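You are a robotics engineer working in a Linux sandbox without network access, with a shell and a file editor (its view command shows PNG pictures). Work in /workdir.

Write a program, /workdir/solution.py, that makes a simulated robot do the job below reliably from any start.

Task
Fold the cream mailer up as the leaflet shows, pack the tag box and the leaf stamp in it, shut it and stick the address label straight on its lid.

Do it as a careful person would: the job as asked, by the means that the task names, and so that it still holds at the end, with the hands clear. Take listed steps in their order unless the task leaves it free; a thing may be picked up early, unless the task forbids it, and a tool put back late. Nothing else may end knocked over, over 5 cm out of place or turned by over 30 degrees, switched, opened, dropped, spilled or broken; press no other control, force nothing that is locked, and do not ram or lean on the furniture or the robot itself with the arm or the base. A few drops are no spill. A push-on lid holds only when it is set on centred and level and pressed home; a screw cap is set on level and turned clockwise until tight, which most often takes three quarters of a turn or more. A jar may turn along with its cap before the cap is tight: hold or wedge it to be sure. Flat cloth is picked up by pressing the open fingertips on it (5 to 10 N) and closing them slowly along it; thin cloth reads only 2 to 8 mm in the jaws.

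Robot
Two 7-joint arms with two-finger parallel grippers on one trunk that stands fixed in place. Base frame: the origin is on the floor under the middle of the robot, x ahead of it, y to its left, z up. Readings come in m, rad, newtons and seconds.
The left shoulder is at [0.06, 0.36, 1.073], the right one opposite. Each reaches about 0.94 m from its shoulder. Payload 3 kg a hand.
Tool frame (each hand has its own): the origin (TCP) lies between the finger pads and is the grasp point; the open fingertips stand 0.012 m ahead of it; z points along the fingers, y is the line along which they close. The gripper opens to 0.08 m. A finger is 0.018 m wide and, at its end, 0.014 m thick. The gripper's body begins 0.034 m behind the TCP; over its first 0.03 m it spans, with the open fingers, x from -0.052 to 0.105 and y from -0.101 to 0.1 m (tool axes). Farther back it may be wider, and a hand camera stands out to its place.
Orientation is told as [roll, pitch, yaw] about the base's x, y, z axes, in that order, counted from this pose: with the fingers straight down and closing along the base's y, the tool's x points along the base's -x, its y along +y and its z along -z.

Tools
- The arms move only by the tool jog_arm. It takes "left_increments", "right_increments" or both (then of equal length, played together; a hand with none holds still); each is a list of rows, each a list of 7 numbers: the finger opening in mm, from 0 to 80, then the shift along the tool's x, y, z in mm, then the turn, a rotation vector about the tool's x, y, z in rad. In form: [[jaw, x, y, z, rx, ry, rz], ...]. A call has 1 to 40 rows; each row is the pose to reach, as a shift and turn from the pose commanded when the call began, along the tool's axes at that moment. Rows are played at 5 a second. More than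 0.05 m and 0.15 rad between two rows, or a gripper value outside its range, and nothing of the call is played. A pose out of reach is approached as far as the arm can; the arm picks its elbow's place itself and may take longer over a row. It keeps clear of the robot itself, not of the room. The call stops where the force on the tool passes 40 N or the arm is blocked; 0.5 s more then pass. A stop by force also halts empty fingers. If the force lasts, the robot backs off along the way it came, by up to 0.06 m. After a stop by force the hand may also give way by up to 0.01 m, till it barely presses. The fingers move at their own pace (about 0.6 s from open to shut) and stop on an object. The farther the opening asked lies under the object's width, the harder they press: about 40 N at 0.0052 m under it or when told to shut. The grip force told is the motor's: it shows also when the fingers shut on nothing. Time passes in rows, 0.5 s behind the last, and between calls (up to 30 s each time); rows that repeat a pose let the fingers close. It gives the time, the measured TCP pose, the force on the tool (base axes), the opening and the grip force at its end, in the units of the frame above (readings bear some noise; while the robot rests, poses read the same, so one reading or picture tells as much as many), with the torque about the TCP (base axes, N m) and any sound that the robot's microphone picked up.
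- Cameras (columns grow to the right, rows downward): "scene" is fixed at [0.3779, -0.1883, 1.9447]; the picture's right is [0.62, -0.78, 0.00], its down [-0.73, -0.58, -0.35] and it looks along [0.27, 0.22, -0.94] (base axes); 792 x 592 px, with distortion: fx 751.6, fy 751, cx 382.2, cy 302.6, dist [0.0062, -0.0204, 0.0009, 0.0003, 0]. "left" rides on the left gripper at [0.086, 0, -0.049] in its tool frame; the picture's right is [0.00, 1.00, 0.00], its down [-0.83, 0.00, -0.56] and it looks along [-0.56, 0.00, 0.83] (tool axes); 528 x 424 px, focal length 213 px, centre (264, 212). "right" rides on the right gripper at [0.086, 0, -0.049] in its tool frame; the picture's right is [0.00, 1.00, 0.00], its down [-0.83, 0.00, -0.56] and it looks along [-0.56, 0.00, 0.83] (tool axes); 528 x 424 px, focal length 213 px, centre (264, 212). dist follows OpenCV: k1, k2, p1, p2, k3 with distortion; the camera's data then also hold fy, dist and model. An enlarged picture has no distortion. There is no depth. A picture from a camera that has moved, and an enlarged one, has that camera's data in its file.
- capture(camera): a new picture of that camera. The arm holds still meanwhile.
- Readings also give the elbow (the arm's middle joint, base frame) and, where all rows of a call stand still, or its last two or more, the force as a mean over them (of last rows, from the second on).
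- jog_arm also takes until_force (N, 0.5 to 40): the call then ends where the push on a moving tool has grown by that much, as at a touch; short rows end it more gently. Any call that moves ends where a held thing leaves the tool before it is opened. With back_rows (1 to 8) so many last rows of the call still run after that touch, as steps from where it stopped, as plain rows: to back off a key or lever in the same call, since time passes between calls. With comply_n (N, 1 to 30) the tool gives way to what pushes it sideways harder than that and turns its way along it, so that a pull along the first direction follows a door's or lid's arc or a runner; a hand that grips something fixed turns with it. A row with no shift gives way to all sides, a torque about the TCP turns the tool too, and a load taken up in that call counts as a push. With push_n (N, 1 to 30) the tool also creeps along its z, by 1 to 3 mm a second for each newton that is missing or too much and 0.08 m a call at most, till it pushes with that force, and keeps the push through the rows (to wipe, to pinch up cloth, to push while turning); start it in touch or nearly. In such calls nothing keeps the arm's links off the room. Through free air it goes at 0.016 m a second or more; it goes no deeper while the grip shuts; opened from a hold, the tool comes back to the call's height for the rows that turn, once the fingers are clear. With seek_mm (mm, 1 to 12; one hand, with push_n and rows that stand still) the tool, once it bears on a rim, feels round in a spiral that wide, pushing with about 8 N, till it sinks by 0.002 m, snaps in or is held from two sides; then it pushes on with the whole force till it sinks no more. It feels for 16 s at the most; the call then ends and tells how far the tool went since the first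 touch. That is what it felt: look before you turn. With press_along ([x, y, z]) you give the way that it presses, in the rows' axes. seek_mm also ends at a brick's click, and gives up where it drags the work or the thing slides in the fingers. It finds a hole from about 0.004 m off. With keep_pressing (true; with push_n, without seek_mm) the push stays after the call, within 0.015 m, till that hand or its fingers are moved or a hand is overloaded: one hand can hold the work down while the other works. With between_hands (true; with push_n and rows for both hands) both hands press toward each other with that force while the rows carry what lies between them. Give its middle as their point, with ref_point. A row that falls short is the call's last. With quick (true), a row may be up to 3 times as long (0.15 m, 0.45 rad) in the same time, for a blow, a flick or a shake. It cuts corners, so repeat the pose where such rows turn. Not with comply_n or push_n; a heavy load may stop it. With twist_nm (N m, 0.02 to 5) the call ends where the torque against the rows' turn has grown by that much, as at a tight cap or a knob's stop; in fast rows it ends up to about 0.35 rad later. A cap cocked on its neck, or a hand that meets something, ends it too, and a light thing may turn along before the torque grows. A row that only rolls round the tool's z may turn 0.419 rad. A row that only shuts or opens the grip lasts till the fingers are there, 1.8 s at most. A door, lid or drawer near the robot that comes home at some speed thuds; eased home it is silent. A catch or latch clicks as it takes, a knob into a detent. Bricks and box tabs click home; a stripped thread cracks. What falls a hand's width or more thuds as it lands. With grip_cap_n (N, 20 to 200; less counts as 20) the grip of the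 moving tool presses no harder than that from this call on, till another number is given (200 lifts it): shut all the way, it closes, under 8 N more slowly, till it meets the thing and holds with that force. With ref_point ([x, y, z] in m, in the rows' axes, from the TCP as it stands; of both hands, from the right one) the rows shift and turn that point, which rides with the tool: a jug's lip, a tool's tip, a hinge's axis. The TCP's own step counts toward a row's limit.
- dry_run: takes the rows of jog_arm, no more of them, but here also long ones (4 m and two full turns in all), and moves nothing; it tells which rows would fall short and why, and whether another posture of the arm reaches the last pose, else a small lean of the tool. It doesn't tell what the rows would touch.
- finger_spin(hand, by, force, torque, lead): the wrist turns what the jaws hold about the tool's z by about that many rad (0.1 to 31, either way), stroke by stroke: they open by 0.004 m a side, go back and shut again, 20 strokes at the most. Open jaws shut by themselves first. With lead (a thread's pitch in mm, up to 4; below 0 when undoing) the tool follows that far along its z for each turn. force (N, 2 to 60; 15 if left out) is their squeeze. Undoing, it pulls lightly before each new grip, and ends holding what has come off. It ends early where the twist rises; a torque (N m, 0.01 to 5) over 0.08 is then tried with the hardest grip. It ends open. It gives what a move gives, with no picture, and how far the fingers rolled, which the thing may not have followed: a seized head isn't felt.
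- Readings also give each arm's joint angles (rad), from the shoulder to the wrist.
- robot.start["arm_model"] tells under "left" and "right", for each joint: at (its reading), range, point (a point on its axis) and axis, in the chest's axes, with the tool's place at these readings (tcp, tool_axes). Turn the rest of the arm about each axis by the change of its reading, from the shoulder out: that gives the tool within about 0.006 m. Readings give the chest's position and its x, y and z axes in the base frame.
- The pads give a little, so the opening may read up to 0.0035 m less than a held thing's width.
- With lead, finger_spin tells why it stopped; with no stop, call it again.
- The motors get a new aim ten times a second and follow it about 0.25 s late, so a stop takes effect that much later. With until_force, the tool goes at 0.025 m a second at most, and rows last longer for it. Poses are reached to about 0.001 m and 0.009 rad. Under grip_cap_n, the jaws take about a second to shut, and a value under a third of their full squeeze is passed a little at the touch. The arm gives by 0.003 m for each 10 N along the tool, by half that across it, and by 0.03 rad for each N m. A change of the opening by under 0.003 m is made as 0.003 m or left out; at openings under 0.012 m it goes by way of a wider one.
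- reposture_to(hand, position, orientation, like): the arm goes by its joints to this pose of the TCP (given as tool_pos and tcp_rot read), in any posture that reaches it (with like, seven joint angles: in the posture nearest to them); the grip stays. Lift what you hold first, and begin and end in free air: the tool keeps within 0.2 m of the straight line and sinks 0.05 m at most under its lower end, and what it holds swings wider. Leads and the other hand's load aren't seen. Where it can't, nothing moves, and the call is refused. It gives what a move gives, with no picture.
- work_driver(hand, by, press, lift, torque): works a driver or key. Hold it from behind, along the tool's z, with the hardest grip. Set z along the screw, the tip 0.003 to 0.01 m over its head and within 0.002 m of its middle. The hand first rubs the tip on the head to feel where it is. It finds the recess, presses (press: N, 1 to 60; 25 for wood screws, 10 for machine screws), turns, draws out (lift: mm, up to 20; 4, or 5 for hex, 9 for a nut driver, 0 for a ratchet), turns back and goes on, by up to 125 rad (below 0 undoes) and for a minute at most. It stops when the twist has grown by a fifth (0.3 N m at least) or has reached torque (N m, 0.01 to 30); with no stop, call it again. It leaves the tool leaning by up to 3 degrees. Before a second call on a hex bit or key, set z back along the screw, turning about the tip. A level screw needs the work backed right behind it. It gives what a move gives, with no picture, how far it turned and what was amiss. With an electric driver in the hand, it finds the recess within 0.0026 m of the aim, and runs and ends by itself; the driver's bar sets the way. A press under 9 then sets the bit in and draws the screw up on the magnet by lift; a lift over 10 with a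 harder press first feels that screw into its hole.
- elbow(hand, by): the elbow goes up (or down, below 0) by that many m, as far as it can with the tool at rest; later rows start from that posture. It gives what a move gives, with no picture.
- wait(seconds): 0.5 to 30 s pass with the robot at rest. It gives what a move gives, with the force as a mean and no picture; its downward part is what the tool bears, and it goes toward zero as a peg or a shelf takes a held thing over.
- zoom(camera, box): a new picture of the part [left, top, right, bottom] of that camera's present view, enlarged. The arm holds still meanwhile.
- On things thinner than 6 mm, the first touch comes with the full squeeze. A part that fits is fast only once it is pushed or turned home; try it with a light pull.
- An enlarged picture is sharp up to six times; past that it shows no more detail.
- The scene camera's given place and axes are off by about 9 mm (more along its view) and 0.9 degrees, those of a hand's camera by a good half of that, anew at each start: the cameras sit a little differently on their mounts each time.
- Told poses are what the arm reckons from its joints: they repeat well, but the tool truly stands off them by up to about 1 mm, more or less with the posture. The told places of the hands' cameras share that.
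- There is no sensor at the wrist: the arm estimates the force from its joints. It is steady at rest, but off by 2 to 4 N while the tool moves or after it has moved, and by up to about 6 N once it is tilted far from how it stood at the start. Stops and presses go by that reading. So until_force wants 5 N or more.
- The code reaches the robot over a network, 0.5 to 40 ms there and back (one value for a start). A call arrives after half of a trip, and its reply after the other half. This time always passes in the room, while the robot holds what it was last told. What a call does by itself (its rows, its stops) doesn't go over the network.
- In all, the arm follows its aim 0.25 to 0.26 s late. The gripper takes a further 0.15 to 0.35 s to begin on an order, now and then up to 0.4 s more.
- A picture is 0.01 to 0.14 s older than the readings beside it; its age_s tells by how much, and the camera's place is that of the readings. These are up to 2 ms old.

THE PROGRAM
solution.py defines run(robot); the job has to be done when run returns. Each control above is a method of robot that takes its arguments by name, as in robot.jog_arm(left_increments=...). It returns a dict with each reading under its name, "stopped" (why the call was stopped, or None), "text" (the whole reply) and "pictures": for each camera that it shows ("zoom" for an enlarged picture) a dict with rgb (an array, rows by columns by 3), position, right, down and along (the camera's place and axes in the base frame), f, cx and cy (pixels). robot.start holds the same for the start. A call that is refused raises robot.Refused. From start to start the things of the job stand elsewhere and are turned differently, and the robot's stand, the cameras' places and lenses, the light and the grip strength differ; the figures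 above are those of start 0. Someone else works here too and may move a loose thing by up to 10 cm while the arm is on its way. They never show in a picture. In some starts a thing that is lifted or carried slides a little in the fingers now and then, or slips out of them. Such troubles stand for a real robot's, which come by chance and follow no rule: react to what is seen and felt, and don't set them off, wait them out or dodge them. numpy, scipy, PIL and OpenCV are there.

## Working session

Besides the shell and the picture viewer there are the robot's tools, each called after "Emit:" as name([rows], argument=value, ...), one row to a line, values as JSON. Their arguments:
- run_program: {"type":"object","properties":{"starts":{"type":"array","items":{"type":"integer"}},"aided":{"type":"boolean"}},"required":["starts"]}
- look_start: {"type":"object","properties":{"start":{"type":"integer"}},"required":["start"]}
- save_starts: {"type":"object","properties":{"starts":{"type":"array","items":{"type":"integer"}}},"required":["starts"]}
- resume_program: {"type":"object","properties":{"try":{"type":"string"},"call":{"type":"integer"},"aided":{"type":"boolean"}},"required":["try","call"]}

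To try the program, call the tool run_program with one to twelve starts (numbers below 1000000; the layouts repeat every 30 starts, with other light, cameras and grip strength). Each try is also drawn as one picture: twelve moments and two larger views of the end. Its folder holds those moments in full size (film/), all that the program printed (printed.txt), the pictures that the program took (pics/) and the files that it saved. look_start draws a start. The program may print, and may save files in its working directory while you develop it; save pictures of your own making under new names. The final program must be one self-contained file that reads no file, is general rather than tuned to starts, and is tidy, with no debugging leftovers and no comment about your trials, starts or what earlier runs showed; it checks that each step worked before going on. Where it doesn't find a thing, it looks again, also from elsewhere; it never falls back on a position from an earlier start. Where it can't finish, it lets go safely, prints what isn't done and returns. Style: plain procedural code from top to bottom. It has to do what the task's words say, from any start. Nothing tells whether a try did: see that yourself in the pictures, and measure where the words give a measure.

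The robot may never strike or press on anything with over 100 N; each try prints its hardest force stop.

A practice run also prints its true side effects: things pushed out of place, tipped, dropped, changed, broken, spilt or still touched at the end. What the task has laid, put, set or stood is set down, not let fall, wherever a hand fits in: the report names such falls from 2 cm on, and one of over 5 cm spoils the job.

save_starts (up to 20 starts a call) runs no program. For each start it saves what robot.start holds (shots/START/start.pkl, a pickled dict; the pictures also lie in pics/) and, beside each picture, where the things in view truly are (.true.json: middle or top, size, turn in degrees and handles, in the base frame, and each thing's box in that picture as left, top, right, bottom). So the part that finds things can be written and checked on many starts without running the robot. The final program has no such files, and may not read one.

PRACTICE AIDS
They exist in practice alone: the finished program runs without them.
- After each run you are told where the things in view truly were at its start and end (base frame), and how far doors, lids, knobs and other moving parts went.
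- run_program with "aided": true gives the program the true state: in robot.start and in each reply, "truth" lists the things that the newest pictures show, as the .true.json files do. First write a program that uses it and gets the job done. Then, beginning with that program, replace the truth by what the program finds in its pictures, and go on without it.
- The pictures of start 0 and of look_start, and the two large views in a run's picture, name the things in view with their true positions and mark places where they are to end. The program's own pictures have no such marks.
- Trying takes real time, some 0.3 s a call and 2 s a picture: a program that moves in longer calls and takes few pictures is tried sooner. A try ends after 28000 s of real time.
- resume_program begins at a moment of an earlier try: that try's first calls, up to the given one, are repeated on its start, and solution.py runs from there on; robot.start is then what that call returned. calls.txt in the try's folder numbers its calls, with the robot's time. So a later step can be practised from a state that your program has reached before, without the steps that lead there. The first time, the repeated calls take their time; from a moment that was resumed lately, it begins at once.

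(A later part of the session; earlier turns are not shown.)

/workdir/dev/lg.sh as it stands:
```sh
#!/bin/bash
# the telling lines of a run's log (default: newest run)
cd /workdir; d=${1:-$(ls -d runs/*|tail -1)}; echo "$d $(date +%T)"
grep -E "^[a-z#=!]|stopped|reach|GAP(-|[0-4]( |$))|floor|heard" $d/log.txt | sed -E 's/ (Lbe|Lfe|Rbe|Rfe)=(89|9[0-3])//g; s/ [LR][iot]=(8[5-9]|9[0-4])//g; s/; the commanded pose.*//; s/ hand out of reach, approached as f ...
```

```bash
cd /workdir; cat dev/debug.py dev/aided.py; cat dev/tv.py dev/looks.py dev/off.py
```

```text
# ---------------------------------------------------------------- development only
import builtins
np.set_printoptions(precision=1, suppress=True, linewidth=200)
def log(*a):
    with open('log.txt', 'a') as f: builtins.print(*a, file=f)
HAND_BOXES = [((-14, 14), (-101, 101), (-50, -34)), ((-24, 24), (-101, 101), (-70, -50)), ((-31, 31), (-101, 101), (-100, -70)), ((-52, -30), (-16, 16), (-85, -45)), ((76, 107), (-15, 15), (-76, -44)), ((20, 80), (-8, 8), (-80, -60)), ((-45, 45), (-45, 45), (-200, -100)), ((-9, 9), (-25, 25), (-34, 12))]
_g = np.linspace(0, 1, 7); _G = np.array(np.meshgrid(_g, _g, _g)).reshape(3, -1).T
HAND_PTS = np.vstack([np.array(b)[:, 0] + _G * np.diff(np.array(b))[:, 0] for b in HAND_BOXES])
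def hand_gap(a, b):
    best = 1e9
    for p, q in ((a, b), (b, a)):
        X = (HAND_PTS @ p[1].T + p[0] - q[0]) @ q[1]
        for bx in HAND_BOXES:
            bx = np.array(bx, float); d = np.maximum(bx[:, 0] - X, X - bx[:, 1])
            best = min(best, np.where((d > 0).any(1), np.linalg.norm(np.maximum(d, 0), axis=1), d.max(1)).min())
    return best
def arm_text():
    pts = {}; out = ''
    for s in HAND:
        q = state['reading'][HAND[s] + '_joint angles']; p, A = arm_points(s, q)
        along = unit(p[4] - p[0]); outward = s * unit(np.cross(W, along)); el = p[3] - p[0]
        out += f" sw{np.degrees(np.arctan2(el @ outward, el @ (s * np.cross(along, outward)))):.0f}/{q[4]:.1f},{q[5]:.1f},{q[6]:.1f}"
        k = np.linspace(0, 1, 15)[:, None]; pts[s] = np.vstack([a + k * (b - a) for a, b in ((p[2], p[3]), (p[3], p[4]), (p[4], p[6] - 107 * A[:, 2]), (p[6] - 107 * A[:, 2], p[6]))])
    d = np.linalg.norm(pts[1][:, None] - pts[-1][None], axis=2); i, j = np.unravel_index(d.argmin(), d.shape)
    return out + f" arms{d.min():.0f}({i / 15:.1f},{j / 15:.1f})"
def trace(batch):
    r = state['reading']; state['calls'] = state.get('calls', 0) + 1
    n = len(next(iter(batch.values())))
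    gap = min(hand_gap(*[batch[s][k] if s in batch else state['aim'][s] for s in HAND]) for k in range(n - 1, -1, -3))
    out = f"  t{r['time_s']:.0f}"
    for s in batch:
        m = measured(s); e = state['frame'].T @ (m[0] - batch[s][-1][0]); ea = np.degrees(Rotation.from_matrix(m[1].T @ batch[s][-1][1]).magnitude())
        out += f" {HAND[s][0].upper()}{np.round(local(m[0])).astype(int)}" + (f" e{e}" if np.abs(e).max() > 1.2 else '') + (f" ea{ea:.1f}" if ea > 1.2 else '') + (f" F{np.round(state['frame'].T @ force(s)).astype(int)}" if np.linalg.norm(force(s)) > 4 else '') + (f" j{m[2]:.1f}" if m[2] > .3 else '')
    for s in HAND:
        if s not in batch and np.linalg.norm(force(s)) > 5: out += f" ({HAND[s][0]}F{np.round(state['frame'].T @ force(s)).astype(int)})"
    if state.get('arm_log') or 'meet' in r['text'] or 'blocked' in r['text']: out += arm_text()
    with open('arms.txt', 'a') as f: builtins.print(f"t{r['time_s']:.0f}", arm_text(), file=f)
    extra = [l for l in r['text'].split('\n') if not l.startswith(('time_s', 'left_', 'right_', 'chest', 'left joints', 'right joints', 'stops so far'))]
    log(out + (f" GAP{gap:.0f}" if gap < 15 else ''), *[x.replace(' (the readings are from after the stop); the commanded pose is now the measured one', '').replace('the force on the tool passed its limit at', 'force') for x in extra])
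SHORT = {'front wall': 'F', 'back wall': 'B', 'lid': 'lid', 'tuck flap': 'tuck', 'front ear': 'fe', 'back ear': 'be', 'outer wall': 'o', 'wall top': 't', 'inner wall': 'i', 'lid wing': 'wg'}
def read_truth(truth, adopt=False):
    t = {x['name']: x for x in truth}; state.setdefault('true', {}).update(t)
    ang = {}
    for n, x in t.items():
        if 'now' in x and n.startswith('cream mailer '):
            n = n[13:]; p = ''
            if n.startswith(('left ', 'right ')): p = n[0].upper(); n = n.split(' ', 1)[1]
            ang[p + SHORT.get(n, n)] = x['now']
    state.setdefault('true_angles', {}).update(ang)
    head = ''
    if 'cream mailer' in t:
        m = t['cream mailer']; a = m['yaw'] + 90
        for k1, k2, off in (('cream mailer left outer wall', 'cream mailer right outer wall', -90),):
            if k1 in t and k2 in t:
                d = np.array(t[k1]['pivot']) - t[k2]['pivot']; a = np.degrees(np.arctan2(d[1], d[0])) + off
        o = vec(m['centre'][0] * 1000, m['centre'][1] * 1000, 740)
        if 'origin' in state: head = f"d{local(o)[:2]} dyaw {a - np.degrees(np.arctan2(state['frame'][1, 0], state['frame'][0, 0])):.1f} z{m['centre'][2] * 1000 - 741:.0f} tilt {m['tilt']}"
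        state['true pose'] = o, turn(W, a)
        if adopt: state['origin'] = o; state['frame'] = turn(W, a)
    return head + ' ' + ' '.join(f"{k}={v:.0f}" for k, v in sorted(ang.items()) if abs(v) > 1.5)
def snap(tag, c=(20, 0, 50), size=230, adopt=False):
    if 'scene' not in state: state['scene'] = state['robot'].capture(camera='scene')['pictures']['scene']
    pic = state['scene']
    o, fr = state.get('true pose', (state['origin'], state['frame'])); d = (o + fr @ vec(*c)) / 1000 - pic['position']; z = d @ pic['along']
    x, y = pic['cx'] + pic['f'] * (d @ pic['right']) / z, pic['cy'] + pic['f'] * (d @ pic['down']) / z
    k = size / 1000 * pic['f'] / z
    r = state['robot'].zoom(camera='scene', box=[int(max(0, x - k)), int(max(0, y - k * .75)), int(min(791, x + k)), int(min(591, y + k * .75))])
    text = read_truth(r.get('truth', []), adopt)
    if tag: log('#', tag, text)
def label_snap(tag):
    snap(tag, local(measured(-1)[0]) + vec(20, 30, 0), 110); eye(-1, ''); x = state['true']['address label']; log('   label', local(1000 * vec(*x['centre'])), {k: v for k, v in x.items() if k not in ('name', 'centre', 'box')})
def eye(s, tag):
    r = state['robot'].capture(camera=HAND[s]); log('#', tag, read_truth(r.get('truth', []), False))
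ARM_MODEL = {'left': {'at': [0.4496, -0.03543, 0.09582, 2.1759, 0.00332, 1.00007, 0.54419], 'range': [[-2.86234, 2.86234], [-1.72788, 1.72788], [-2.86234, 2.86234], [0.10472, 3.03687], [-2.86234, 2.86234], [-0.57596, 3.12414], [-3.64774, 2.07694]], 'point': [[0.06, 0.36, 0.0], [0.06, 0.36, 0.0], [0.0499, 0.3649, 0.3158], [0.1204, 0.3221, 0.3187], [0.4351, 0.1317, 0.181], [0.4351, 0.1317, 0.181], [0.5105, 0.0862, 0.0741]], 'axis': [[0.0, 0.0, -1.0], [0.4346, 0.9006, 0.0], [0.0319, -0.0154, -0.9994], [0.5187, 0.8549, 0.0034], [-0.7208, 0.4352, 0.5395], [0.5172, 0.8559, 0.0005], [-0.001, 0.0, 1.0]], 'slides': [False, False, False, False, False, False, False], 'tcp': [0.5106, 0.0862, -0.0259], 'tool_axes': [[-1.0, -0.0006, -0.001], [-0.0006, 1.0, 0.0], [0.001, 0.0, -1.0]]}, 'right': {'at': [0.07365, -0.07871, 0.08378, 2.21081, 0.00698, 1.00863, 0.15237], 'range': [[-2.86234, 2.86234], [-1.72788, 1.72788], [-2.86234, 2.86234], [0.10472, 3.03687], [-2.86234, 2.86234], [-0.57596, 3.12414], [-3.64774, 2.07694]], 'point': [[0.06, -0.36, 0.0], [0.06, -0.36, 0.0], [0.0352, -0.3618, 0.315], [0.1165, -0.3489, 0.3215], [0.481, -0.292, 0.1868], [0.481, -0.292, 0.1868], [0.568, -0.2786, 0.0798]], 'axis': [[0.0, 0.0, 1.0], [-0.0736, 0.9973, 0.0], [-0.0784, -0.0058, 0.9969], [-0.1566, 0.9876, -0.0066], [0.8365, 0.1291, -0.5326], [-0.1529, 0.9882, -0.0006], [0.0006, -0.0005, -1.0]], 'slides': [False, False, False, False, False, False, False], 'tcp': [0.5681, -0.2787, -0.0202], 'tool_axes': [[-1.0, -0.0012, -0.0006], [-0.0012, 1.0, -0.0005], [0.0006, -0.0005, -1.0]]}}
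def dry(name, seq):
    cur = dict(state['aim']); rows = {s: [] for s in HAND}; gap = 1e9
    for step in seq:
        cur.update(step)
        for s in HAND: rows[s].append(as_row(s, cur[s]))
        gap = min(gap, hand_gap(cur[1], cur[-1]))
    try: t = state['robot'].dry_run(left_increments=rows[1], right_increments=rows[-1])['text']
    except Exception as e: t = str(e)
    log('DRY', name, f'gap{gap:.0f}', t[:330].replace('\n', ' | '))


# ---------------------------------------------------------------- shadow checks of the vision (development only)
import pickle, sys
TRUE_NAME = {'front': 'front wall', 'back': 'back wall', 'lid': 'lid', 'tuck': 'tuck flap'}
for _s in HAND:
    for _k, _n in (('front ear', 'front ear'), ('back ear', 'back ear'), ('outer', 'outer wall'), ('top', 'wall top'), ('inner', 'inner wall'), ('wing', 'lid wing')):
        TRUE_NAME[_k, _s] = HAND[_s] + ' ' + _n
def true_angles():
    return {k: state['true']['cream mailer ' + n]['now'] for k, n in TRUE_NAME.items() if 'cream mailer ' + n in state['true']}
def take_view(s):
    r = state['robot'].capture(camera=HAND[s]); state['true'] = state.get('true', {})
    if state['aided']:
        snap(None); read_truth(r.get('truth', []))
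    f = sys._getframe(1); kind = f.f_code.co_name; names = f.f_locals.get('names', ())
    if kind == 'view_down_on': names = (f.f_back.f_locals['name'],)
    belief = {k: (dict(state[k]) if isinstance(state[k], dict) else state[k]) for k in ('origin', 'frame', 'angles', 'mount')}
    o, fr = state.get('true pose', (state['origin'], state['frame']))
    with open('looks.pkl', 'ab') as out:
        pickle.dump(dict(s=s, kind=kind, names=names, picture=r['pictures'][HAND[s]], hands={k: measured(k) for k in HAND}, belief=belief, origin=o, frame=fr, angles=true_angles(), true=dict(state['true']), low=f.f_locals.get('low'), high=f.f_locals.get('high'), t=state['reading']['time_s']), out)
    state['count'] = state.get('count', -1) + 1
    return as_view(s, r['pictures'][HAND[s]])
def pose_error():
    o, fr = state['true pose']; d = fr.T @ (state['origin'] - o); R = fr.T @ state['frame']
    return vec(d[0], d[1], np.degrees(np.arctan2(R[1, 0], R[0, 0])))
_refine = refine
def refine(*a, **k):
    r = _refine(*a, **k); state['share'] = r[1]; return r
_look = look
def look(s, *names, **k):
    before = state['origin']
    try: _look(s, *names, **k); bad = None
    except Trouble as e: bad = e
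    text = f"look#{state['count']} {HAND[s][0]} share {state['share']:.2f} " + ' '.join(f"{n}={state['angles'][n]:.0f}" for n in names)
    if state['aided']:
        t = true_angles(); e = pose_error(); moved = np.linalg.norm(state['true pose'][0] - before) > 16
        wrong = [n for n in names if n in t and abs(t[n] - state['angles'][n]) > 7]
        text += f" err{e} " + ' '.join(f"true {t[n]:.0f}" for n in names if n in t) + (' MOVED' if moved else '')
        if not moved and (bad or wrong or np.abs(e).max() > 4.5):
            text += ' VISION FAIL'; bad = None; state['origin'], state['frame'] = state['true pose']
            state['angles'].update({n: t[n] for n in t if n in names or abs(state['angles'][n]) > 3})
    log(text)
    if bad: raise bad
    return state['angles'][names[0]] if names else None
_find_mailer = find_mailer
def find_mailer(*a):
    ok = _find_mailer(*a); log(f"find#{state['count']}", ok, f"share {state['share']:.2f}", state['origin'][:2], f'{heading():.1f}', pose_error() if state['aided'] else '', state.get('place')); return ok
_calibrate = calibrate_cameras
def calibrate_cameras():
    try: _calibrate()
    finally: log('mounts', state['mount'], f"share {state['share']:.2f}", pose_error() if state['aided'] else '')
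_find_thing = find_thing
def find_thing(name):
    top, turned, view = _find_thing(name); x = state['true'].get({'label': 'address label'}.get(name, name))
    log(f"thing#{state['count']}", name, top, f"{turned:.1f} share {state['share']:.2f}", *((top - 1000 * vec(*x['centre']), x['yaw']) if x else ())); return top, turned, view
_pause = pause
def pause(seconds):
    _pause(seconds)
    if state['heard']: log('  ', state['heard'])
    if seconds >= 2 and state['aided']: snap('hold')
_begin = begin
def begin(robot):
    if 'arm_model' not in robot.start: robot.start = dict(robot.wait(seconds=0.5), arm_model=ARM_MODEL, **{'chest position': [0, 0, 1.073], 'chest axes': np.eye(3), 'truth': []})
    _begin(robot)
    state['arms'] = robot.start['arm_model']; state['chest'] = 1000 * np.array(robot.start['chest position']), np.array(robot.start['chest axes']).T
    r = robot.capture(camera='scene'); state['scene'] = r['pictures']['scene']; state['aided'] = 'truth' in r; state['true'] = {}
    read_truth(r.get('truth', []))
def resume(mounts, place, packing, board):
    for s in HAND:
        if state['reading'][HAND[s] + '_grasp_force'] > 15: state['aim'][s] = (*state['aim'][s][:2], 0.0)
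    for c in ('left', 'right'): read_truth(state['robot'].capture(camera=c)['truth'])
    snap('resume'); state['origin'], state['frame'] = state['true pose']; state['angles'].update(true_angles())
    state.update({'mount': dict(zip(HAND, np.array(mounts, float))), 'calibrated': True, 'place': vec(*place, TABLE), 'packing place': vec(*packing, TABLE), 'board': vec(*board, BOARD_TOP)})
import sys, time; sys.path.insert(0,'/workdir/dev')
from looks import *
for f in ('motion','model','model_dev','see'): exec(open(f'/workdir/dev/{f}.py').read())
np.set_printoptions(precision=1, suppress=True, linewidth=200)
state['mount']={s:np.zeros(6) for s in HAND}
def truth(l): state.update(origin=l['origin'].copy(), frame=l['frame'].copy(), angles={k:(v if abs(v)>1.5 else 0) for k,v in l['angles'].items()})
def err(l):
    d=l['frame'].T@(state['origin']-l['origin']); R=l['frame'].T@state['frame']; return vec(d[0],d[1],np.degrees(np.arctan2(R[1,0],R[0,0])))
def overlay(l,view,k=2,sights=None):
    im=cv2.resize(l['picture']['rgb'],None,fx=k,fy=k,interpolation=cv2.INTER_CUBIC)
    P,T,S=sights or mailer_sight(view,state['origin'],state['frame'],state['angles'])[1]
    px=project(view,P)
    for p,s in zip(px,S):
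        if np.abs(p).max()<2000: cv2.circle(im,tuple(np.round(((p+.5)*k-.5)*8).astype(int).tolist()),8,(255,0,0) if s else (0,0,255),-1,cv2.LINE_AA,3)
    return im[:290*k]
import pickle, numpy as np, cv2
def looks(run):
    out=[]
    with open(f'/workdir/runs/{run}/looks.pkl','rb') as f:
        while True:
            try: out.append(pickle.load(f))
            except EOFError: return out
def sheet(imgs, cols, width, path='/workdir/v/a.png', tags=None):
    ims=[cv2.resize(i,(width,int(i.shape[0]*width/i.shape[1])),interpolation=cv2.INTER_AREA if i.shape[1]>width else cv2.INTER_CUBIC).copy() for i in imgs]
    h=max(i.shape[0] for i in ims); S=np.zeros((h*((len(ims)+cols-1)//cols),width*cols,3),np.uint8)
    for k,i in enumerate(ims):
        if i.ndim==2: i=np.dstack([i]*3)
        if tags: cv2.putText(i,str(tags[k]),(3,14),0,.45,(0,0,0),3); cv2.putText(i,str(tags[k]),(3,14),0,.45,(255,255,0),1)
        S[k//cols*h:k//cols*h+i.shape[0],k%cols*width:(k%cols+1)*width]=i
    cv2.imwrite(path,S[...,::-1])
# offline geometry helpers: exec(open('dev/off.py').read())
import cv2
for f in ('motion','model','model_dev','see','fold','kin','debug'): exec(open(f'/workdir/dev/{f}.py').read())
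state['origin']=vec(0,0,0); state['frame']=np.eye(3)
def hand_parts(jaw):
    j=jaw/2; B={'body':HAND_BOXES[:3],'box':HAND_BOXES[3:4],'cam':HAND_BOXES[4:6],'wrist':HAND_BOXES[6:7]}
    for k,n in ((1,'+'),(-1,'-')):
        yy=lambda a,b:tuple(sorted((k*(j+a),k*(j+b))))
        B['tip'+n]=[((-9,9),yy(0,14),(-6.5,8)),((-7.5,7.5),yy(0,14),(8,11)),((-5,5),yy(0,14),(11,12))]
        B['fing'+n]=[((-10,10),yy(3,17),(-12,-6.5)),((-10,10),yy(5,21),(-18,-12)),((-10.5,10.5),yy(5,26),(-34,-18))]
    return B
def panel_points(name,angles):
    P=np.array(PANELS[name][3],float); lo,hi=P.min(0),P.max(0)
    g=np.array(np.meshgrid(np.arange(lo[0],hi[0],4),np.arange(lo[1],hi[1],4))).reshape(2,-1).T
    g=[p for p in g if cv2.pointPolygonTest(P.astype(np.float32),tuple(map(float,p)),False)>0]
    e=np.vstack([a+(b-a)*np.linspace(0,1,int(np.linalg.norm(b-a)/1.5)+2)[:,None] for a,b in zip(P,np.roll(P,-1,0))])
    return np.column_stack([np.vstack([np.array(g).reshape(-1,2),e]),np.full(len(g)+len(e),MID)])
_PP={n:panel_points(n,{}) for n in PANELS}
def box_d(X,bx):
    bx=np.array(bx,float); d=np.maximum(bx[:,0]-X,X-bx[:,1]); return np.where((d>0).any(1),np.linalg.norm(np.maximum(d,0),axis=1),d.max(1)).min()
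def clear(pose,angles,lim=8,skip=()):
    out=[]
    parts=hand_parts(pose[2])
    for n in PANELS:
        if n in skip: continue
        X=(folded(n,_PP[n],angles)-pose[0])@pose[1]
        for k,bs in parts.items():
            d=min(box_d(X,b) for b in bs)-MID
            if d<lim: out.append(f"{k}~{n if isinstance(n,str) else n[0]+'LR'[n[1]<0]}:{d:.0f}")
    for k,bs in parts.items():
        z=min(((np.array(b)[:,0]+_G*np.diff(np.array(b))[:,0])@pose[1].T+pose[0])[:,2].min() for b in bs)
        if z<lim and not k.startswith('tip'): out.append(f'{k}~table:{z:.0f}')
    return ' '.join(out)
def draw(scenes,path='/workdir/v/a.png',scale=1.0,size=(400,330)):
    # scenes: list of (angles, [poses]); three views each
    views=[(-V,W,vec(0,0,110)),(U,W,vec(30,0,110)),(-V,U,vec(30,0,0))]
    img=np.full((size[1]*len(scenes),size[0]*3,3),255,np.uint8)
    for r,(angles,poses) in enumerate(scenes):
        for c,(a,b,o) in enumerate(views):
            t=np.full((size[1],size[0],3),255,np.uint8)
            px=lambda P:np.round(np.column_stack([(P-o)@a*scale+size[0]/2,size[1]/2-(P-o)@b*scale])).astype(np.int32)
            for n in PANELS: cv2.polylines(t,[px(outline(n,angles))],True,(0,110,160),1,cv2.LINE_AA)
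            for pose,col in zip(poses,((200,0,0),(0,0,200))):
                for bs in hand_parts(pose[2]).values():
                    for bx in bs:
                        C=np.array(np.meshgrid(*bx)).reshape(3,-1).T@pose[1].T+pose[0]
                        cv2.polylines(t,[cv2.convexHull(px(C))],True,col,1,cv2.LINE_AA)
            t[-1]=t[:,-1]=0; img[r*size[1]:(r+1)*size[1],c*size[0]:(c+1)*size[0]]=t
    cv2.imwrite(path,img)
def lean2(cam, s, side, back): return turn(V, back) @ hand_axes(cam, s*V, side)
```

```bash
cd /workdir; for s in 0 47; do dev/lg.sh runs/056_start$s | sed -n '1,200p' | cut -c1-170 | grep -vE "^look#.* err\[ ?-?[0-2]\.[0-9]? +-?[0-2]\.[0-9]? +-?[01]\.[0-9]?\] *$" | awk '/stand the front/{p=1} p||/^==|FAIL|TROUB|find|mounts/' | head -70; done
```

```text
== find the blank
find#1 True share 0.98 [639.9 218.7] -1.4 [ 1. -4.3 -0.2] None
== slide it within reach
find#2 True share 1.00 [639.4 218.3] -1.4 [ 0.5 -4.7 -0.1] [592.9 213.7 740. ]
find#3 True share 0.99 [600.7 212.7] 2.7 [ 0.5 -4.3 -0. ] [592.9 213.7 740. ]
== measure it
find#7 True share 0.95 [601.4 212.5] 2.7 [ 1.2 -4.6 -0.3] [592.9 213.7 740. ]
find#11 True share 0.95 [606.7 216.4] 2.5 [ 6.7 -0.9 -0.5] [592.9 213.7 740. ]
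mounts {1: array([ 2.8, 2.6, -3.6, 0.4, 0. , -0. ]), -1: array([ 1.4, -2.8, -7.5, 0.5, -0.1, -0.7])} share 0.97 [-1.4 0.1 -0.1]
== crease its left side
== crease its right side
== stand the front wall up
look#22 l share 1.00 front=2 err[-0.4 -0.9 -0.4] true 0
 floor 0.2 height 0.1 slack -6.65
# hold d[ 8.4 -0.5] dyaw -2.1 F=44 Ri=40
look#23 l share 0.99 front=20 err[ 0.5 -0.5 0.2] true 20
 t259 L[-32 -4 45] e[-4.2 0.4 8.8] F[0 2 5] GAP11 stopped in row 24 (right hand): force 40 N
# hold d[4.5 2.5] dyaw -0.5 F=136 Lfe=-4 Rfe=-4 Ri=40
look#24 l share 0.84 front=79 err[ 0.8 -1. 0.4] true 79
== fold the right front ear in
look#25 r share 0.87 ('front ear', -1)=-2 err[-2. 0.9 0.6] true -1
# hold d[ 1. -0.9] dyaw -0.3 z1 F=90 Li=39 Rfe=156 Ri=40
look#26 r share 0.84 ('front ear', -1)=93 err[-2.3 0.9 0.6] true 93
== fold the left front ear in
look#27 l share 0.91 ('front ear', 1)=-2 err[-0.2 -0.4 0. ] true -1
# hold d[-0.8 0.4] dyaw 0.3 z1 F=90 Lfe=153 Li=39 Ri=40
look#28 l share 0.93 ('front ear', 1)=91 err[-0.7 -0. -0. ] true 91
== raise the back wall and lock the left side
look#29 l share 0.93 back=0 err[-0.3 -0.4 -0. ] true -0
 t362 L[121 90 96] e[29.2 -0.3 53.3] ea11.5 j34.4 left SHORT: row 3 (row 3: the arm is stretched; short by 0.011 m and 0.087 rad)
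!! TROUBLE the back ear is not in the fingers
 t365 L[121 90 98] e[-28.6 0.1 -38.4] F[-4 -3 -1] left SHORT: row 1 (row 1: the arm is stretched; short by 0.011 m and 0.0 rad)
 t368 L[119 90 174] e[ 169.1 -179.8 -98.2] ea95.2 F[-3 -3 0] left SHORT: row 3 (row 3: the arm is stretched; short by 0.022 m and 0.0 rad)
 t374 L[117 90 192] e[ 177.4 60.5 -109.5] ea34.5 j60.5 left SHORT: row 1 (row 1: the arm is stretched; short by 0.02 m and 0.0 rad)
find#30 True share 0.83 [614.8 219.1] 1.3 [-0.2 0.1 0.3] [592.9 213.7 740. ]
 t376 L[114 90 212] e[124. -21.9 -50. ] ea98.3 j80.0 left SHORT: row 1 (row 1: the arm is stretched; short by 0.01 m and 0.0 rad)
look#33 l share 0.93 back=0 err[-0.6 -0.2 -0.3] true -0
 t407 L[120 90 86] e[28. -0.3 43.5] ea6.9 j34.1 left SHORT: row 4 (row 4: the arm is stretched; short by 0.016 m and 0.122 rad)
!! TROUBLE the back ear is not in the fingers
 t409 L[121 90 87] e[-30.8 0.2 -37.4] left SHORT: row 1 (row 1: the arm is stretched; short by 0.012 m and 0.0 rad)
 t413 L[119 90 180] e[ 168.7 -179.8 -92.2] ea96.3 left SHORT: row 3 (row 3: the arm is stretched; short by 0.012 m and 0.0 rad)
 t417 L[117 90 203] e[176.7 60.4 -99. ] ea38.9 j59.8 left SHORT: row 1 (row 1: the arm is stretched; short by 0.013 m and 0.0 rad)
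find#34 True share 0.85 [594.6 213.9] -0.2 [ 0.6 -0.1 -0.2] [592.9 213.7 740. ]
 t420 L[113 90 227] e[123.4 -22. -35.1] ea99.7 j80.0 left SHORT: row 2 (row 2: the arm is stretched; short by 0.024 m and 0.0 rad)
look#36 l share 0.93 back=0 err[-0.9 -0.2 -0.1] true -0
 t439 L[120 90 85] e[28.4 0.5 43. ] ea6.8 j33.8 left SHORT: row 4 (row 4: the arm is stretched; short by 0.015 m and 0.122 rad)
 t441 L[120 90 88] e[-31.7 -0.8 -36.3] left SHORT: row 1 (row 1: the arm is stretched; short by 0.011 m and 0.0 rad)
 t444 L[119 90 178] e[ 169.1 -179.8 -93.5] ea96.7 left SHORT: row 3 (row 3: the arm is stretched; short by 0.012 m and 0.0 rad)
Stopped: the back ear is not in the fingers. Not done: raise the back wall and lock the left side; lock the right side; pack the tag box; pack the leaf stamp; fold the tu
== find the blank
find#1 True share 0.97 [656.1 195.7] 26.7 [-0. 4.2 0.7] None
== slide it within reach
find#2 True share 0.99 [655.8 193.6] 26.8 [-1.3 2.4 0.6] [589.1 175. 740. ]
find#3 True share 1.00 [549.4 152.9] 16.6 [-2.3 1.6 0.7] [589.1 175. 740. ]
find#4 True share 0.97 [629. 168.9] 13.9 [-1.3 3.2 0.6] [589.1 175. 740. ]
find#5 True share 1.00 [569.8 165.1] 8.2 [-1.9 2.4 0.5] [589.1 175. 740. ]
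find#6 True share 0.96 [610.3 171.4] 7.1 [-0.3 3.4 0.9] [589.1 175. 740. ]
find#7 True share 0.98 [578.9 170.6] 4.4 [-0.9 2.7 0.4] [589.1 175. 740. ]
find#8 True share 0.96 [599.6 172.4] 3.9 [-1.2 3.5 0.6] [589.1 175. 740. ]
find#9 True share 0.99 [583.3 172.6] 2.9 [-1.6 3.6 0.5] [589.1 175. 740. ]
== measure it
find#13 True share 1.00 [582.6 172.2] 2.9 [-2.3 3.3 0.9] [589.1 175. 740. ]
find#17 True share 0.98 [587.6 170.2] 2.0 [ 2.6 1.1 -0. ] [589.1 175. 740. ]
mounts {1: array([ 0. , 1.5, -6.7, -0.4, -0.5, 0.3]), -1: array([-6.3, 0.1, -8.7, -0. , 0.8, 0.1])} share 0.98 [-1. 0.1 0.4]
== crease its left side
== crease its right side
== stand the front wall up
look#28 l share 0.82 front=4 err[-0. 0. -0.3] true 0
 floor 0.5 height 0.0 slack -6.0
# hold d[ 7. -0.3] dyaw -1.0 F=46 Ri=38 Rt=4
look#29 l share 0.94 front=22 err[ 0.1 -0.3 -0.2] true 22
 t345 L[-32 -6 45] e[-4.1 -2.1 9.1] GAP11 stopped in row 24 (right hand): force 40 N
# hold d[7. 1.2] dyaw -0.7 F=135 Lfe=-2 Rfe=-2 Ri=37 Rt=4
look#30 l share 0.83 front=77 err[0.8 0.2 0.4] true 77
== fold the right front ear in
 t380 L[-58 64 72] e[ 0.7 5.9 22.3] F[ 0 -2 4] j37.7 stopped in row 3 (left hand): force 40 N
!! TROUBLE the front wall is not in the fingers
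find#31 True share 0.75 [602.6 168.2] -0.2 [0.6 0.2 0.1] [589.1 175. 740. ]
look#34 r share 0.91 ('front ear', -1)=-2 err[-0.7 0.4 0. ] true -1
# hold d[-0.3 -0.4] dyaw -0.3 z1 F=90 Li=40 Rfe=152 Ri=37 Rt=4
look#35 r share 0.92 ('front ear', -1)=91 err[-0.5 0.3 0.1] true 90
== fold the left front ear in
look#36 l share 0.88 ('front ear', 1)=-1 err[0.4 0. 0.1] true -1
# hold d[-0.4 -0. ] dyaw 0.5 F=90 Lfe=152 Li=40 Ri=37 Rt=4
look#37 l share 0.95 ('front ear', 1)=90 err[ 0.3 0.1 -0.3] true 90
== raise the back wall and lock the left side
look#38 l share 0.91 back=0 err[-0.1 0.9 -0. ] true -0
 t490 L[121 90 84] e[28.7 -0.1 42. ] ea6.2 j34.1 left SHORT: row 4 (row 4: the arm is stretched; short by 0.014 m and 0.105 rad)
!! TROUBLE the back ear is not in the fingers
 t492 L[121 90 86] e[-31.9 0.1 -37. ] left SHORT: row 1 (row 1: the arm is stretched; short by 0.011 m and 0.0 rad)
 t496 L[118 90 179] e[ 168.3 -180.1 -92.5] ea96.8 left SHORT: row 3 (row 3: the arm is stretched; short by 0.012 m and 0.0 rad)
 t501 L[117 91 203] e[177.4 60.6 -99. ] ea39.6 j59.7 left SHORT: row 1 (row 1: the arm is stretched; short by 0.013 m and 0.0 rad)
find#39 True share 0.83 [588.3 178.7] 0.1 [0.3 0.7 0.1] [589.1 175. 740. ]
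 t504 L[116 90 215] e[125.9 -21.9 -47.1] ea100.2 j79.7 left SHORT: row 1 (row 1: the arm is stretched; short by 0.012 m and 0.0 rad)
look#41 l share 0.90 back=0 err[-0.6 0.6 -0.3] true -0
 t523 L[120 90 84] e[28.5 0.3 41.3] ea6.2 j33.7 left SHORT: row 4 (row 4: the arm is stretched; short by 0.014 m and 0.105 rad)
!! TROUBLE the back ear is not in the fingers
 t525 L[120 91 86] e[-32.2 0. -36.1] left SHORT: row 1 (row 1: the arm is stretched; short by 0.011 m and 0.0 rad)
 t529 L[119 91 179] e[ 169.2 -179. -93. ] ea96.6 left SHORT: row 3 (row 3: the arm is stretched; short by 0.012 m and 0.0 rad)
 t533 L[116 91 203] e[176.3 60.8 -98.8] ea39.7 j60.2 left SHORT: row 1 (row 1: the arm is stretched; short by 0.013 m and 0.0 rad)
find#42 True share 0.82 [589.2 178.6] 0.1 [1.2 0.6 0.1] [589.1 175. 740. ]
 t537 L[115 91 215] e[124.6 -21.1 -47. ] ea100.1 j80.0 left SHORT: row 1 (row 1: the arm is stretched; short by 0.012 m and 0.0 rad)
look#44 l share 0.91 back=0 err[-0.4 0.6 -0.1] true -0
 t556 L[121 90 85] e[28.6 -0.4 43. ] ea6.6 j34.1 left SHORT: row 4 (row 4: the arm is stretched; short by 0.015 m and 0.122 rad)
 t558 L[120 90 87] e[-32.2 0.1 -36.9] left SHORT: row 1 (row 1: the arm is stretched; short by 0.011 m and 0.0 rad)
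 t562 L[119 90 179] e[ 168.9 -180.1 -92.7] ea96.4 left SHORT: row 3 (row 3: the arm is stretched; short by 0.012 m and 0.0 rad)
Stopped: the back ear is not in the fingers. Not done: raise the back wall and lock the left side; lock the right side; pack the tag box; pack the leaf stamp; fold the tu
```

```bash
cd /workdir; cat dev/stub.py; for s in 33; do dev/lg.sh runs/056_start$s | cut -c1-170 | grep -vE "^look#.* err\[ ?-?[0-2]\.[0-9]? +-?[0-2]\.[0-9]? +-?[01]\.[0-9]?\] *$" | awk '/stand the front/{p=1} p||/^==|FAIL|TROUB|find|mounts/' | head -60; done; awk '/raise the back/{p=1} p' runs/056_start33/log.txt | head -40 | cut -c1-200
```

```text
import sys, os
for f in ('motion','model','see','fold'): exec(open(f'/workdir/dev/{f}.py').read())
log=print
def trace(b): pass
class R:
    class Refused(Exception): pass
    def __init__(self):
        self.p={1:(vec(535,257,1010),DOWNWARD,80.),-1:(vec(370,-640,1020),DOWNWARD,80.)}; self.t=0; self.start=self.read()
    def read(self):
        r=dict(text='heard: click',stopped=None,time_s=self.t)
        for s,h in HAND.items():
            p,A,j=self.p[s]; r.update({h+'_tool_pos':p/1000,h+'_tcp_rot':Rotation.from_matrix(A@DOWNWARD).as_euler('xyz'),h+'_gripper_width':max(j,state.get('w',2.5))/1000,h+'_ft_force':[0,0,0],h+'_joint angles':[0]*7,h+'_grasp_force':0})
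        return r
    def jog_arm(self,**k):
        n=0
        for s,h in HAND.items():
            rows=k.get(h+'_increments')
            if rows:
                a=np.array(rows); n=len(a); assert n<=40 and (a[:,0]>=0).all() and (a[:,0]<=80).all(),a[:,0]
                assert np.linalg.norm(np.diff(np.vstack([np.zeros(3),a[:,1:4]]),axis=0),axis=1).max()<50
                p,A,j=self.p[s]; self.p[s]=p+A@a[-1,1:4],A@Rotation.from_rotvec(a[-1,4:]).as_matrix(),a[-1,0]
        self.t+=.5+.2*n; return self.read()
    def wait(self,seconds): self.t+=seconds; return self.read()
    def elbow(self,**k): return self.read()
    def reposture_to(self,**k): return self.read()
sys.path.insert(0,'/workdir/dev'); from looks import looks
PIC=looks('053_start2')[39]['picture']
def take_view(s): return as_view(s,PIC)
seen={}
def look(s,*names,low=0,high=115):
    state['view']=take_view(s)
    for n in names:
        k=seen[n]=seen.get(n,0)+1; seq={'back ear':[0,43,92],'inner':[0,42],'front':[0,21,87],'front ear':[0,90],'back':[0],'tuck':[0,70],'wing':[0,93],'lid':[0,91]}[n if isinstance(n,str) else n[0]]
        state['angles'][n]=seq[min(k,len(seq))-1]
    return state['angles'][names[0]] if names else None
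def find_mailer(*a):
    if 'place' in state: state['n']=state.get('n',0)+1; state.update(origin=state['place']+(state['n']<2)*vec(30,20,0),frame=np.eye(3))
    return True
def refine_mailer(*a,**k): return 1
def fit_rectangle(view,size,centre,turned,*a): return centre,turned,1.
def colour_patch(view,name,middle,extent): state['w']={'tag box':48,'leaf stamp':45}.get(name,2.5) if extent[0]>100 else 2.5; return middle
def find_table_edge(v): return 400
r=R(); _a=attempt
def attempt(*a): _a(*a); print('   t',round(r.t))
run(r); regain(); print('ok')
== find the blank
find#1 True share 1.00 [479.9 145.8] -16.3 [-0.8 2.7 -0.3] None
== slide it within reach
find#2 True share 1.00 [481.3 145. ] -16.3 [ 0.7 2.3 -0.4] [479.9 135. 740. ]
find#3 True share 1.00 [446.4 152.2] -14.4 [ 0.1 1.3 -0.4] [479.9 135. 740. ]
find#4 True share 0.99 [512.8 140.8] -11.7 [ 0.4 1.9 -0.3] [479.9 135. 740. ]
find#5 True share 0.99 [456.6 145.1] -8.7 [-0.7 2. -0.4] [479.9 135. 740. ]
find#6 True share 0.99 [499.8 139.3] -6.9 [-0.5 2.2 -0.5] [479.9 135. 740. ]
find#7 True share 0.99 [466.1 141.7] -5.4 [-1.1 2.6 -0.5] [479.9 135. 740. ]
find#8 True share 1.00 [492.8 138.2] -4.5 [-0.3 2.2 -0.5] [479.9 135. 740. ]
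find#9 True share 0.98 [471.3 139.7] -3.5 [-0.9 3.6 -0.5] [479.9 135. 740. ]
find#10 True share 1.00 [488.5 136.2] -3.2 [-0.6 3.2 -0.1] [479.9 135. 740. ]
find#11 True share 1.00 [473.9 138. ] -2.5 [-1.2 4. -0.1] [479.9 135. 740. ]
== measure it
find#15 True share 1.00 [473.5 138.8] -2.5 [-1.7 4.8 -0.5] [479.9 135. 740. ]
find#19 True share 1.00 [468.7 134. ] -2.5 [-6.3 -0.3 -0.5] [479.9 135. 740. ]
mounts {1: array([-1.9, -2.8, 6.4, 0.1, -0.2, -0.5]), -1: array([-0.3, 4.3, 6.6, -0. , 0.4, 0.1])} share 0.99 [-0.1 1.5 -0.4]
== crease its left side
== crease its right side
== stand the front wall up
look#30 l share 0.99 front=3 err[-0.3 -0. 0. ] true 0
 floor 0.5 height 0.0 slack -5.34
 t332 L[-125 27 13] e[-22.7 2.7 -41.8] (rF[-1 -2 9]) GAP13 stopped in row 3 (right hand): force 40 N
# hold d[ 6.3 -1.7] dyaw -1.2 Ri=41
 t340 L[-160 24 87] e[-21.6 0.4 -38. ] F[-4 -2 -3] j27.5 (rF[-3 -3 4]) stopped in row 3 (right hand): force 40 N
 t342 R[ 14 -29 20] e[ 3.6 0.2 13. ] F[-2 -4 7] stopped in row 5 (right hand): force 40 N
look#31 l share 0.95 front=3 err[-0.2 -0.7 -0.2] true 1
 floor 0.35 height 0.15 slack -8.52
# hold d[14.4 -2.3] dyaw -1.6 z2 tilt 1 F=40 Ri=41
look#32 l share 0.99 front=18 err[-0.1 -0.3 0. ] true 17
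# hold d[1.1 0.5] dyaw -0.0 F=145 Lfe=-25 Rfe=-25 Ri=41
look#33 l share 0.78 front=86 err[ 0.3 -0.4 0.2] true 86
== fold the right front ear in
look#34 r share 0.91 ('front ear', -1)=-11 err[ 0.8 1.4 -0.1] true -11
# hold d[-0.8 -1.4] dyaw 0.2 F=90 Lfe=-11 Li=41 Rfe=153 Ri=41
look#35 r share 0.94 ('front ear', -1)=90 err[ 0.1 0.8 -0.3] true 91
== fold the left front ear in
look#36 l share 0.91 ('front ear', 1)=-12 err[-0.1 -1.1 -0.1] true -11
# hold d[-0.9 0.9] dyaw 0.4 F=90 Lfe=154 Li=41 Ri=41
look#37 l share 0.94 ('front ear', 1)=91 err[ 0.5 -0.3 -0.1] true 91
== raise the back wall and lock the left side
look#38 l share 0.96 back=0 err[-0.3 -0.4 -0. ] true 0
# hold d[-1.7 0.2] dyaw 0.4 z1 B=53 F=91 Li=41
 t498 L[26 90 44] e[7.9 0.4 9.2] ea12.6 j2.7 sw-9/0.6,0.2,-0.2 sw11/-0.1,0.2,-0.6 arms175(1.9,3.5) GAP9 left SHORT: row 12 (row 12: the arm would meet the other arm; shor
# hold d[-0.7 0.3] dyaw 0.4 z1 B=75 F=90 Li=41
 t504 R[-58 -59 53] e[ 0.5 12.8 -55.5] j27.9 sw-9/0.6,0.2,-0.2 sw11/-0.1,0.2,-0.6 arms175(1.9,3.5) right SHORT: row 1 (row 1: the arm would meet the other arm; short by 0
 t505 R[-59 -59 53] e[ -88.7 147.2 -141.6] ea33.0 j27.9 sw-9/0.6,0.2,-0.2 sw11/-0.1,0.2,-0.6 arms175(1.9,3.5) right SHORT: row 1 (row 1: the arm would meet the other arm;
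!! TROUBLE the lid is not in the fingers
find#39 False share 0.34 [492.7 128.6] -5.9 [-1.3 -0.5 0.9] [479.9 135. 740. ]
find#40 False share 0.24 [492.7 128.6] -5.9 [-1.3 -0.5 0.9] [479.9 135. 740. ]
find#41 False share 0.23 [492.7 128.6] -5.9 [-1.3 -0.5 0.9] [479.9 135. 740. ]
Stopped: the mailer is not to be seen. Not done: raise the back wall and lock the left side; lock the right side; pack the tag box; pack the leaf stamp; fold the tuck fla
== raise the back wall and lock the left side
  t469 L[-21 150 200] e[-1.2 -0.1 -0.2] j70.0
  t470 L[-20 150 200] j70.0
  t472 R[-59 -71 120] j34.0
  t473 R[-59 -58  49] j34.0
  t474 R[-59 -58  49] j3.1
look#38 l share 0.96 back=0 err[-0.3 -0.4 -0. ] true 0
  t478 L[124  89 130] j34.3
  t479 L[124  89 130] j34.3
  t481 L[92 90 43] j34.3
  t482 L[92 90 43] j2.7
  t486 L[44 91 52] e[2.  0.7 1.4] ea2.0 j2.7 (rF[-1 -5  3])
# hold d[-1.7  0.2] dyaw 0.4 z1 tilt 0 B=53 F=91 Lbe=90 Lfe=91 Li=41 Rbe=92 Rfe=91
  t491 L[43 90 51] e[ 1.5 -0.3  0.4] ea1.9 j33.7
  t494 L[77 91 51] e[ 1.5  0.8 -0.4] ea1.8 j33.7
  t495 L[77 90 51] e[ 1.3 -0.1 -0.1] ea1.7 j2.7
  t498 L[26 90 44] e[7.9 0.4 9.2] ea12.6 j2.7 sw-9/0.6,0.2,-0.2 sw11/-0.1,0.2,-0.6 arms175(1.9,3.5) GAP9 left hand out of reach, approached as far as the arm can: row 12 (row 12: the arm would meet th
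# hold d[-0.7  0.3] dyaw 0.4 z1 tilt 0 B=75 F=90 Lbe=90 Lfe=91 Li=41 Rbe=91 Rfe=91
  t503 R[-59 -58  49] j27.9
  t504 R[-58 -59  53] e[  0.5  12.8 -55.5] j27.9 sw-9/0.6,0.2,-0.2 sw11/-0.1,0.2,-0.6 arms175(1.9,3.5) right hand out of reach, approached as far as the arm can: row 1 (row 1: the arm would meet the o
  t505 R[-59 -59  53] e[ -88.7  147.2 -141.6] ea33.0 j27.9 sw-9/0.6,0.2,-0.2 sw11/-0.1,0.2,-0.6 arms175(1.9,3.5) right hand out of reach, approached as far as the arm can: row 1 (row 1: the arm would 
  t508 R[ 67 -94 165] e[ 6.  -7.8  6.7] ea2.3 F[  6 -17  15] j64.9 (lF[-3  8  2])
  t509 R[ 61 -86 158]
!! TROUBLE the lid is not in the fingers
  t511 L[26 90 44] j32.6
  t512 L[21 90 93] e[ 0.1 -0.6 -1.3] j32.6
  t514 R[  60 -123  191]
  t518 L[-50 271 270] e[ 0.2  0.8 -1.6] j59.8
  t518 L[-50 269 272] j59.8
  t521 R[ -51 -270  271] e[-1.3  0.1 -0.8] j59.8
  t522 R[ -50 -270  272] j59.8
  t525 L[-60  29 302] j79.6
find#39 False share 0.34 [492.7 128.6] -5.9 [-1.3 -0.5  0.9] [479.9 135.  740. ]
  t528 L[-20 110 302] j79.6
find#40 False share 0.24 [492.7 128.6] -5.9 [-1.3 -0.5  0.9] [479.9 135.  740. ]
  t532 L[-110  -20  302] j79.6
find#41 False share 0.23 [492.7 128.6] -5.9 [-1.3 -0.5  0.9] [479.9 135.  740. ]
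  t534 L[-110  -20  352] j79.6
  t536 R[ -51 -270  322] j59.8
  t539 L[-50 270 272] j59.8
```

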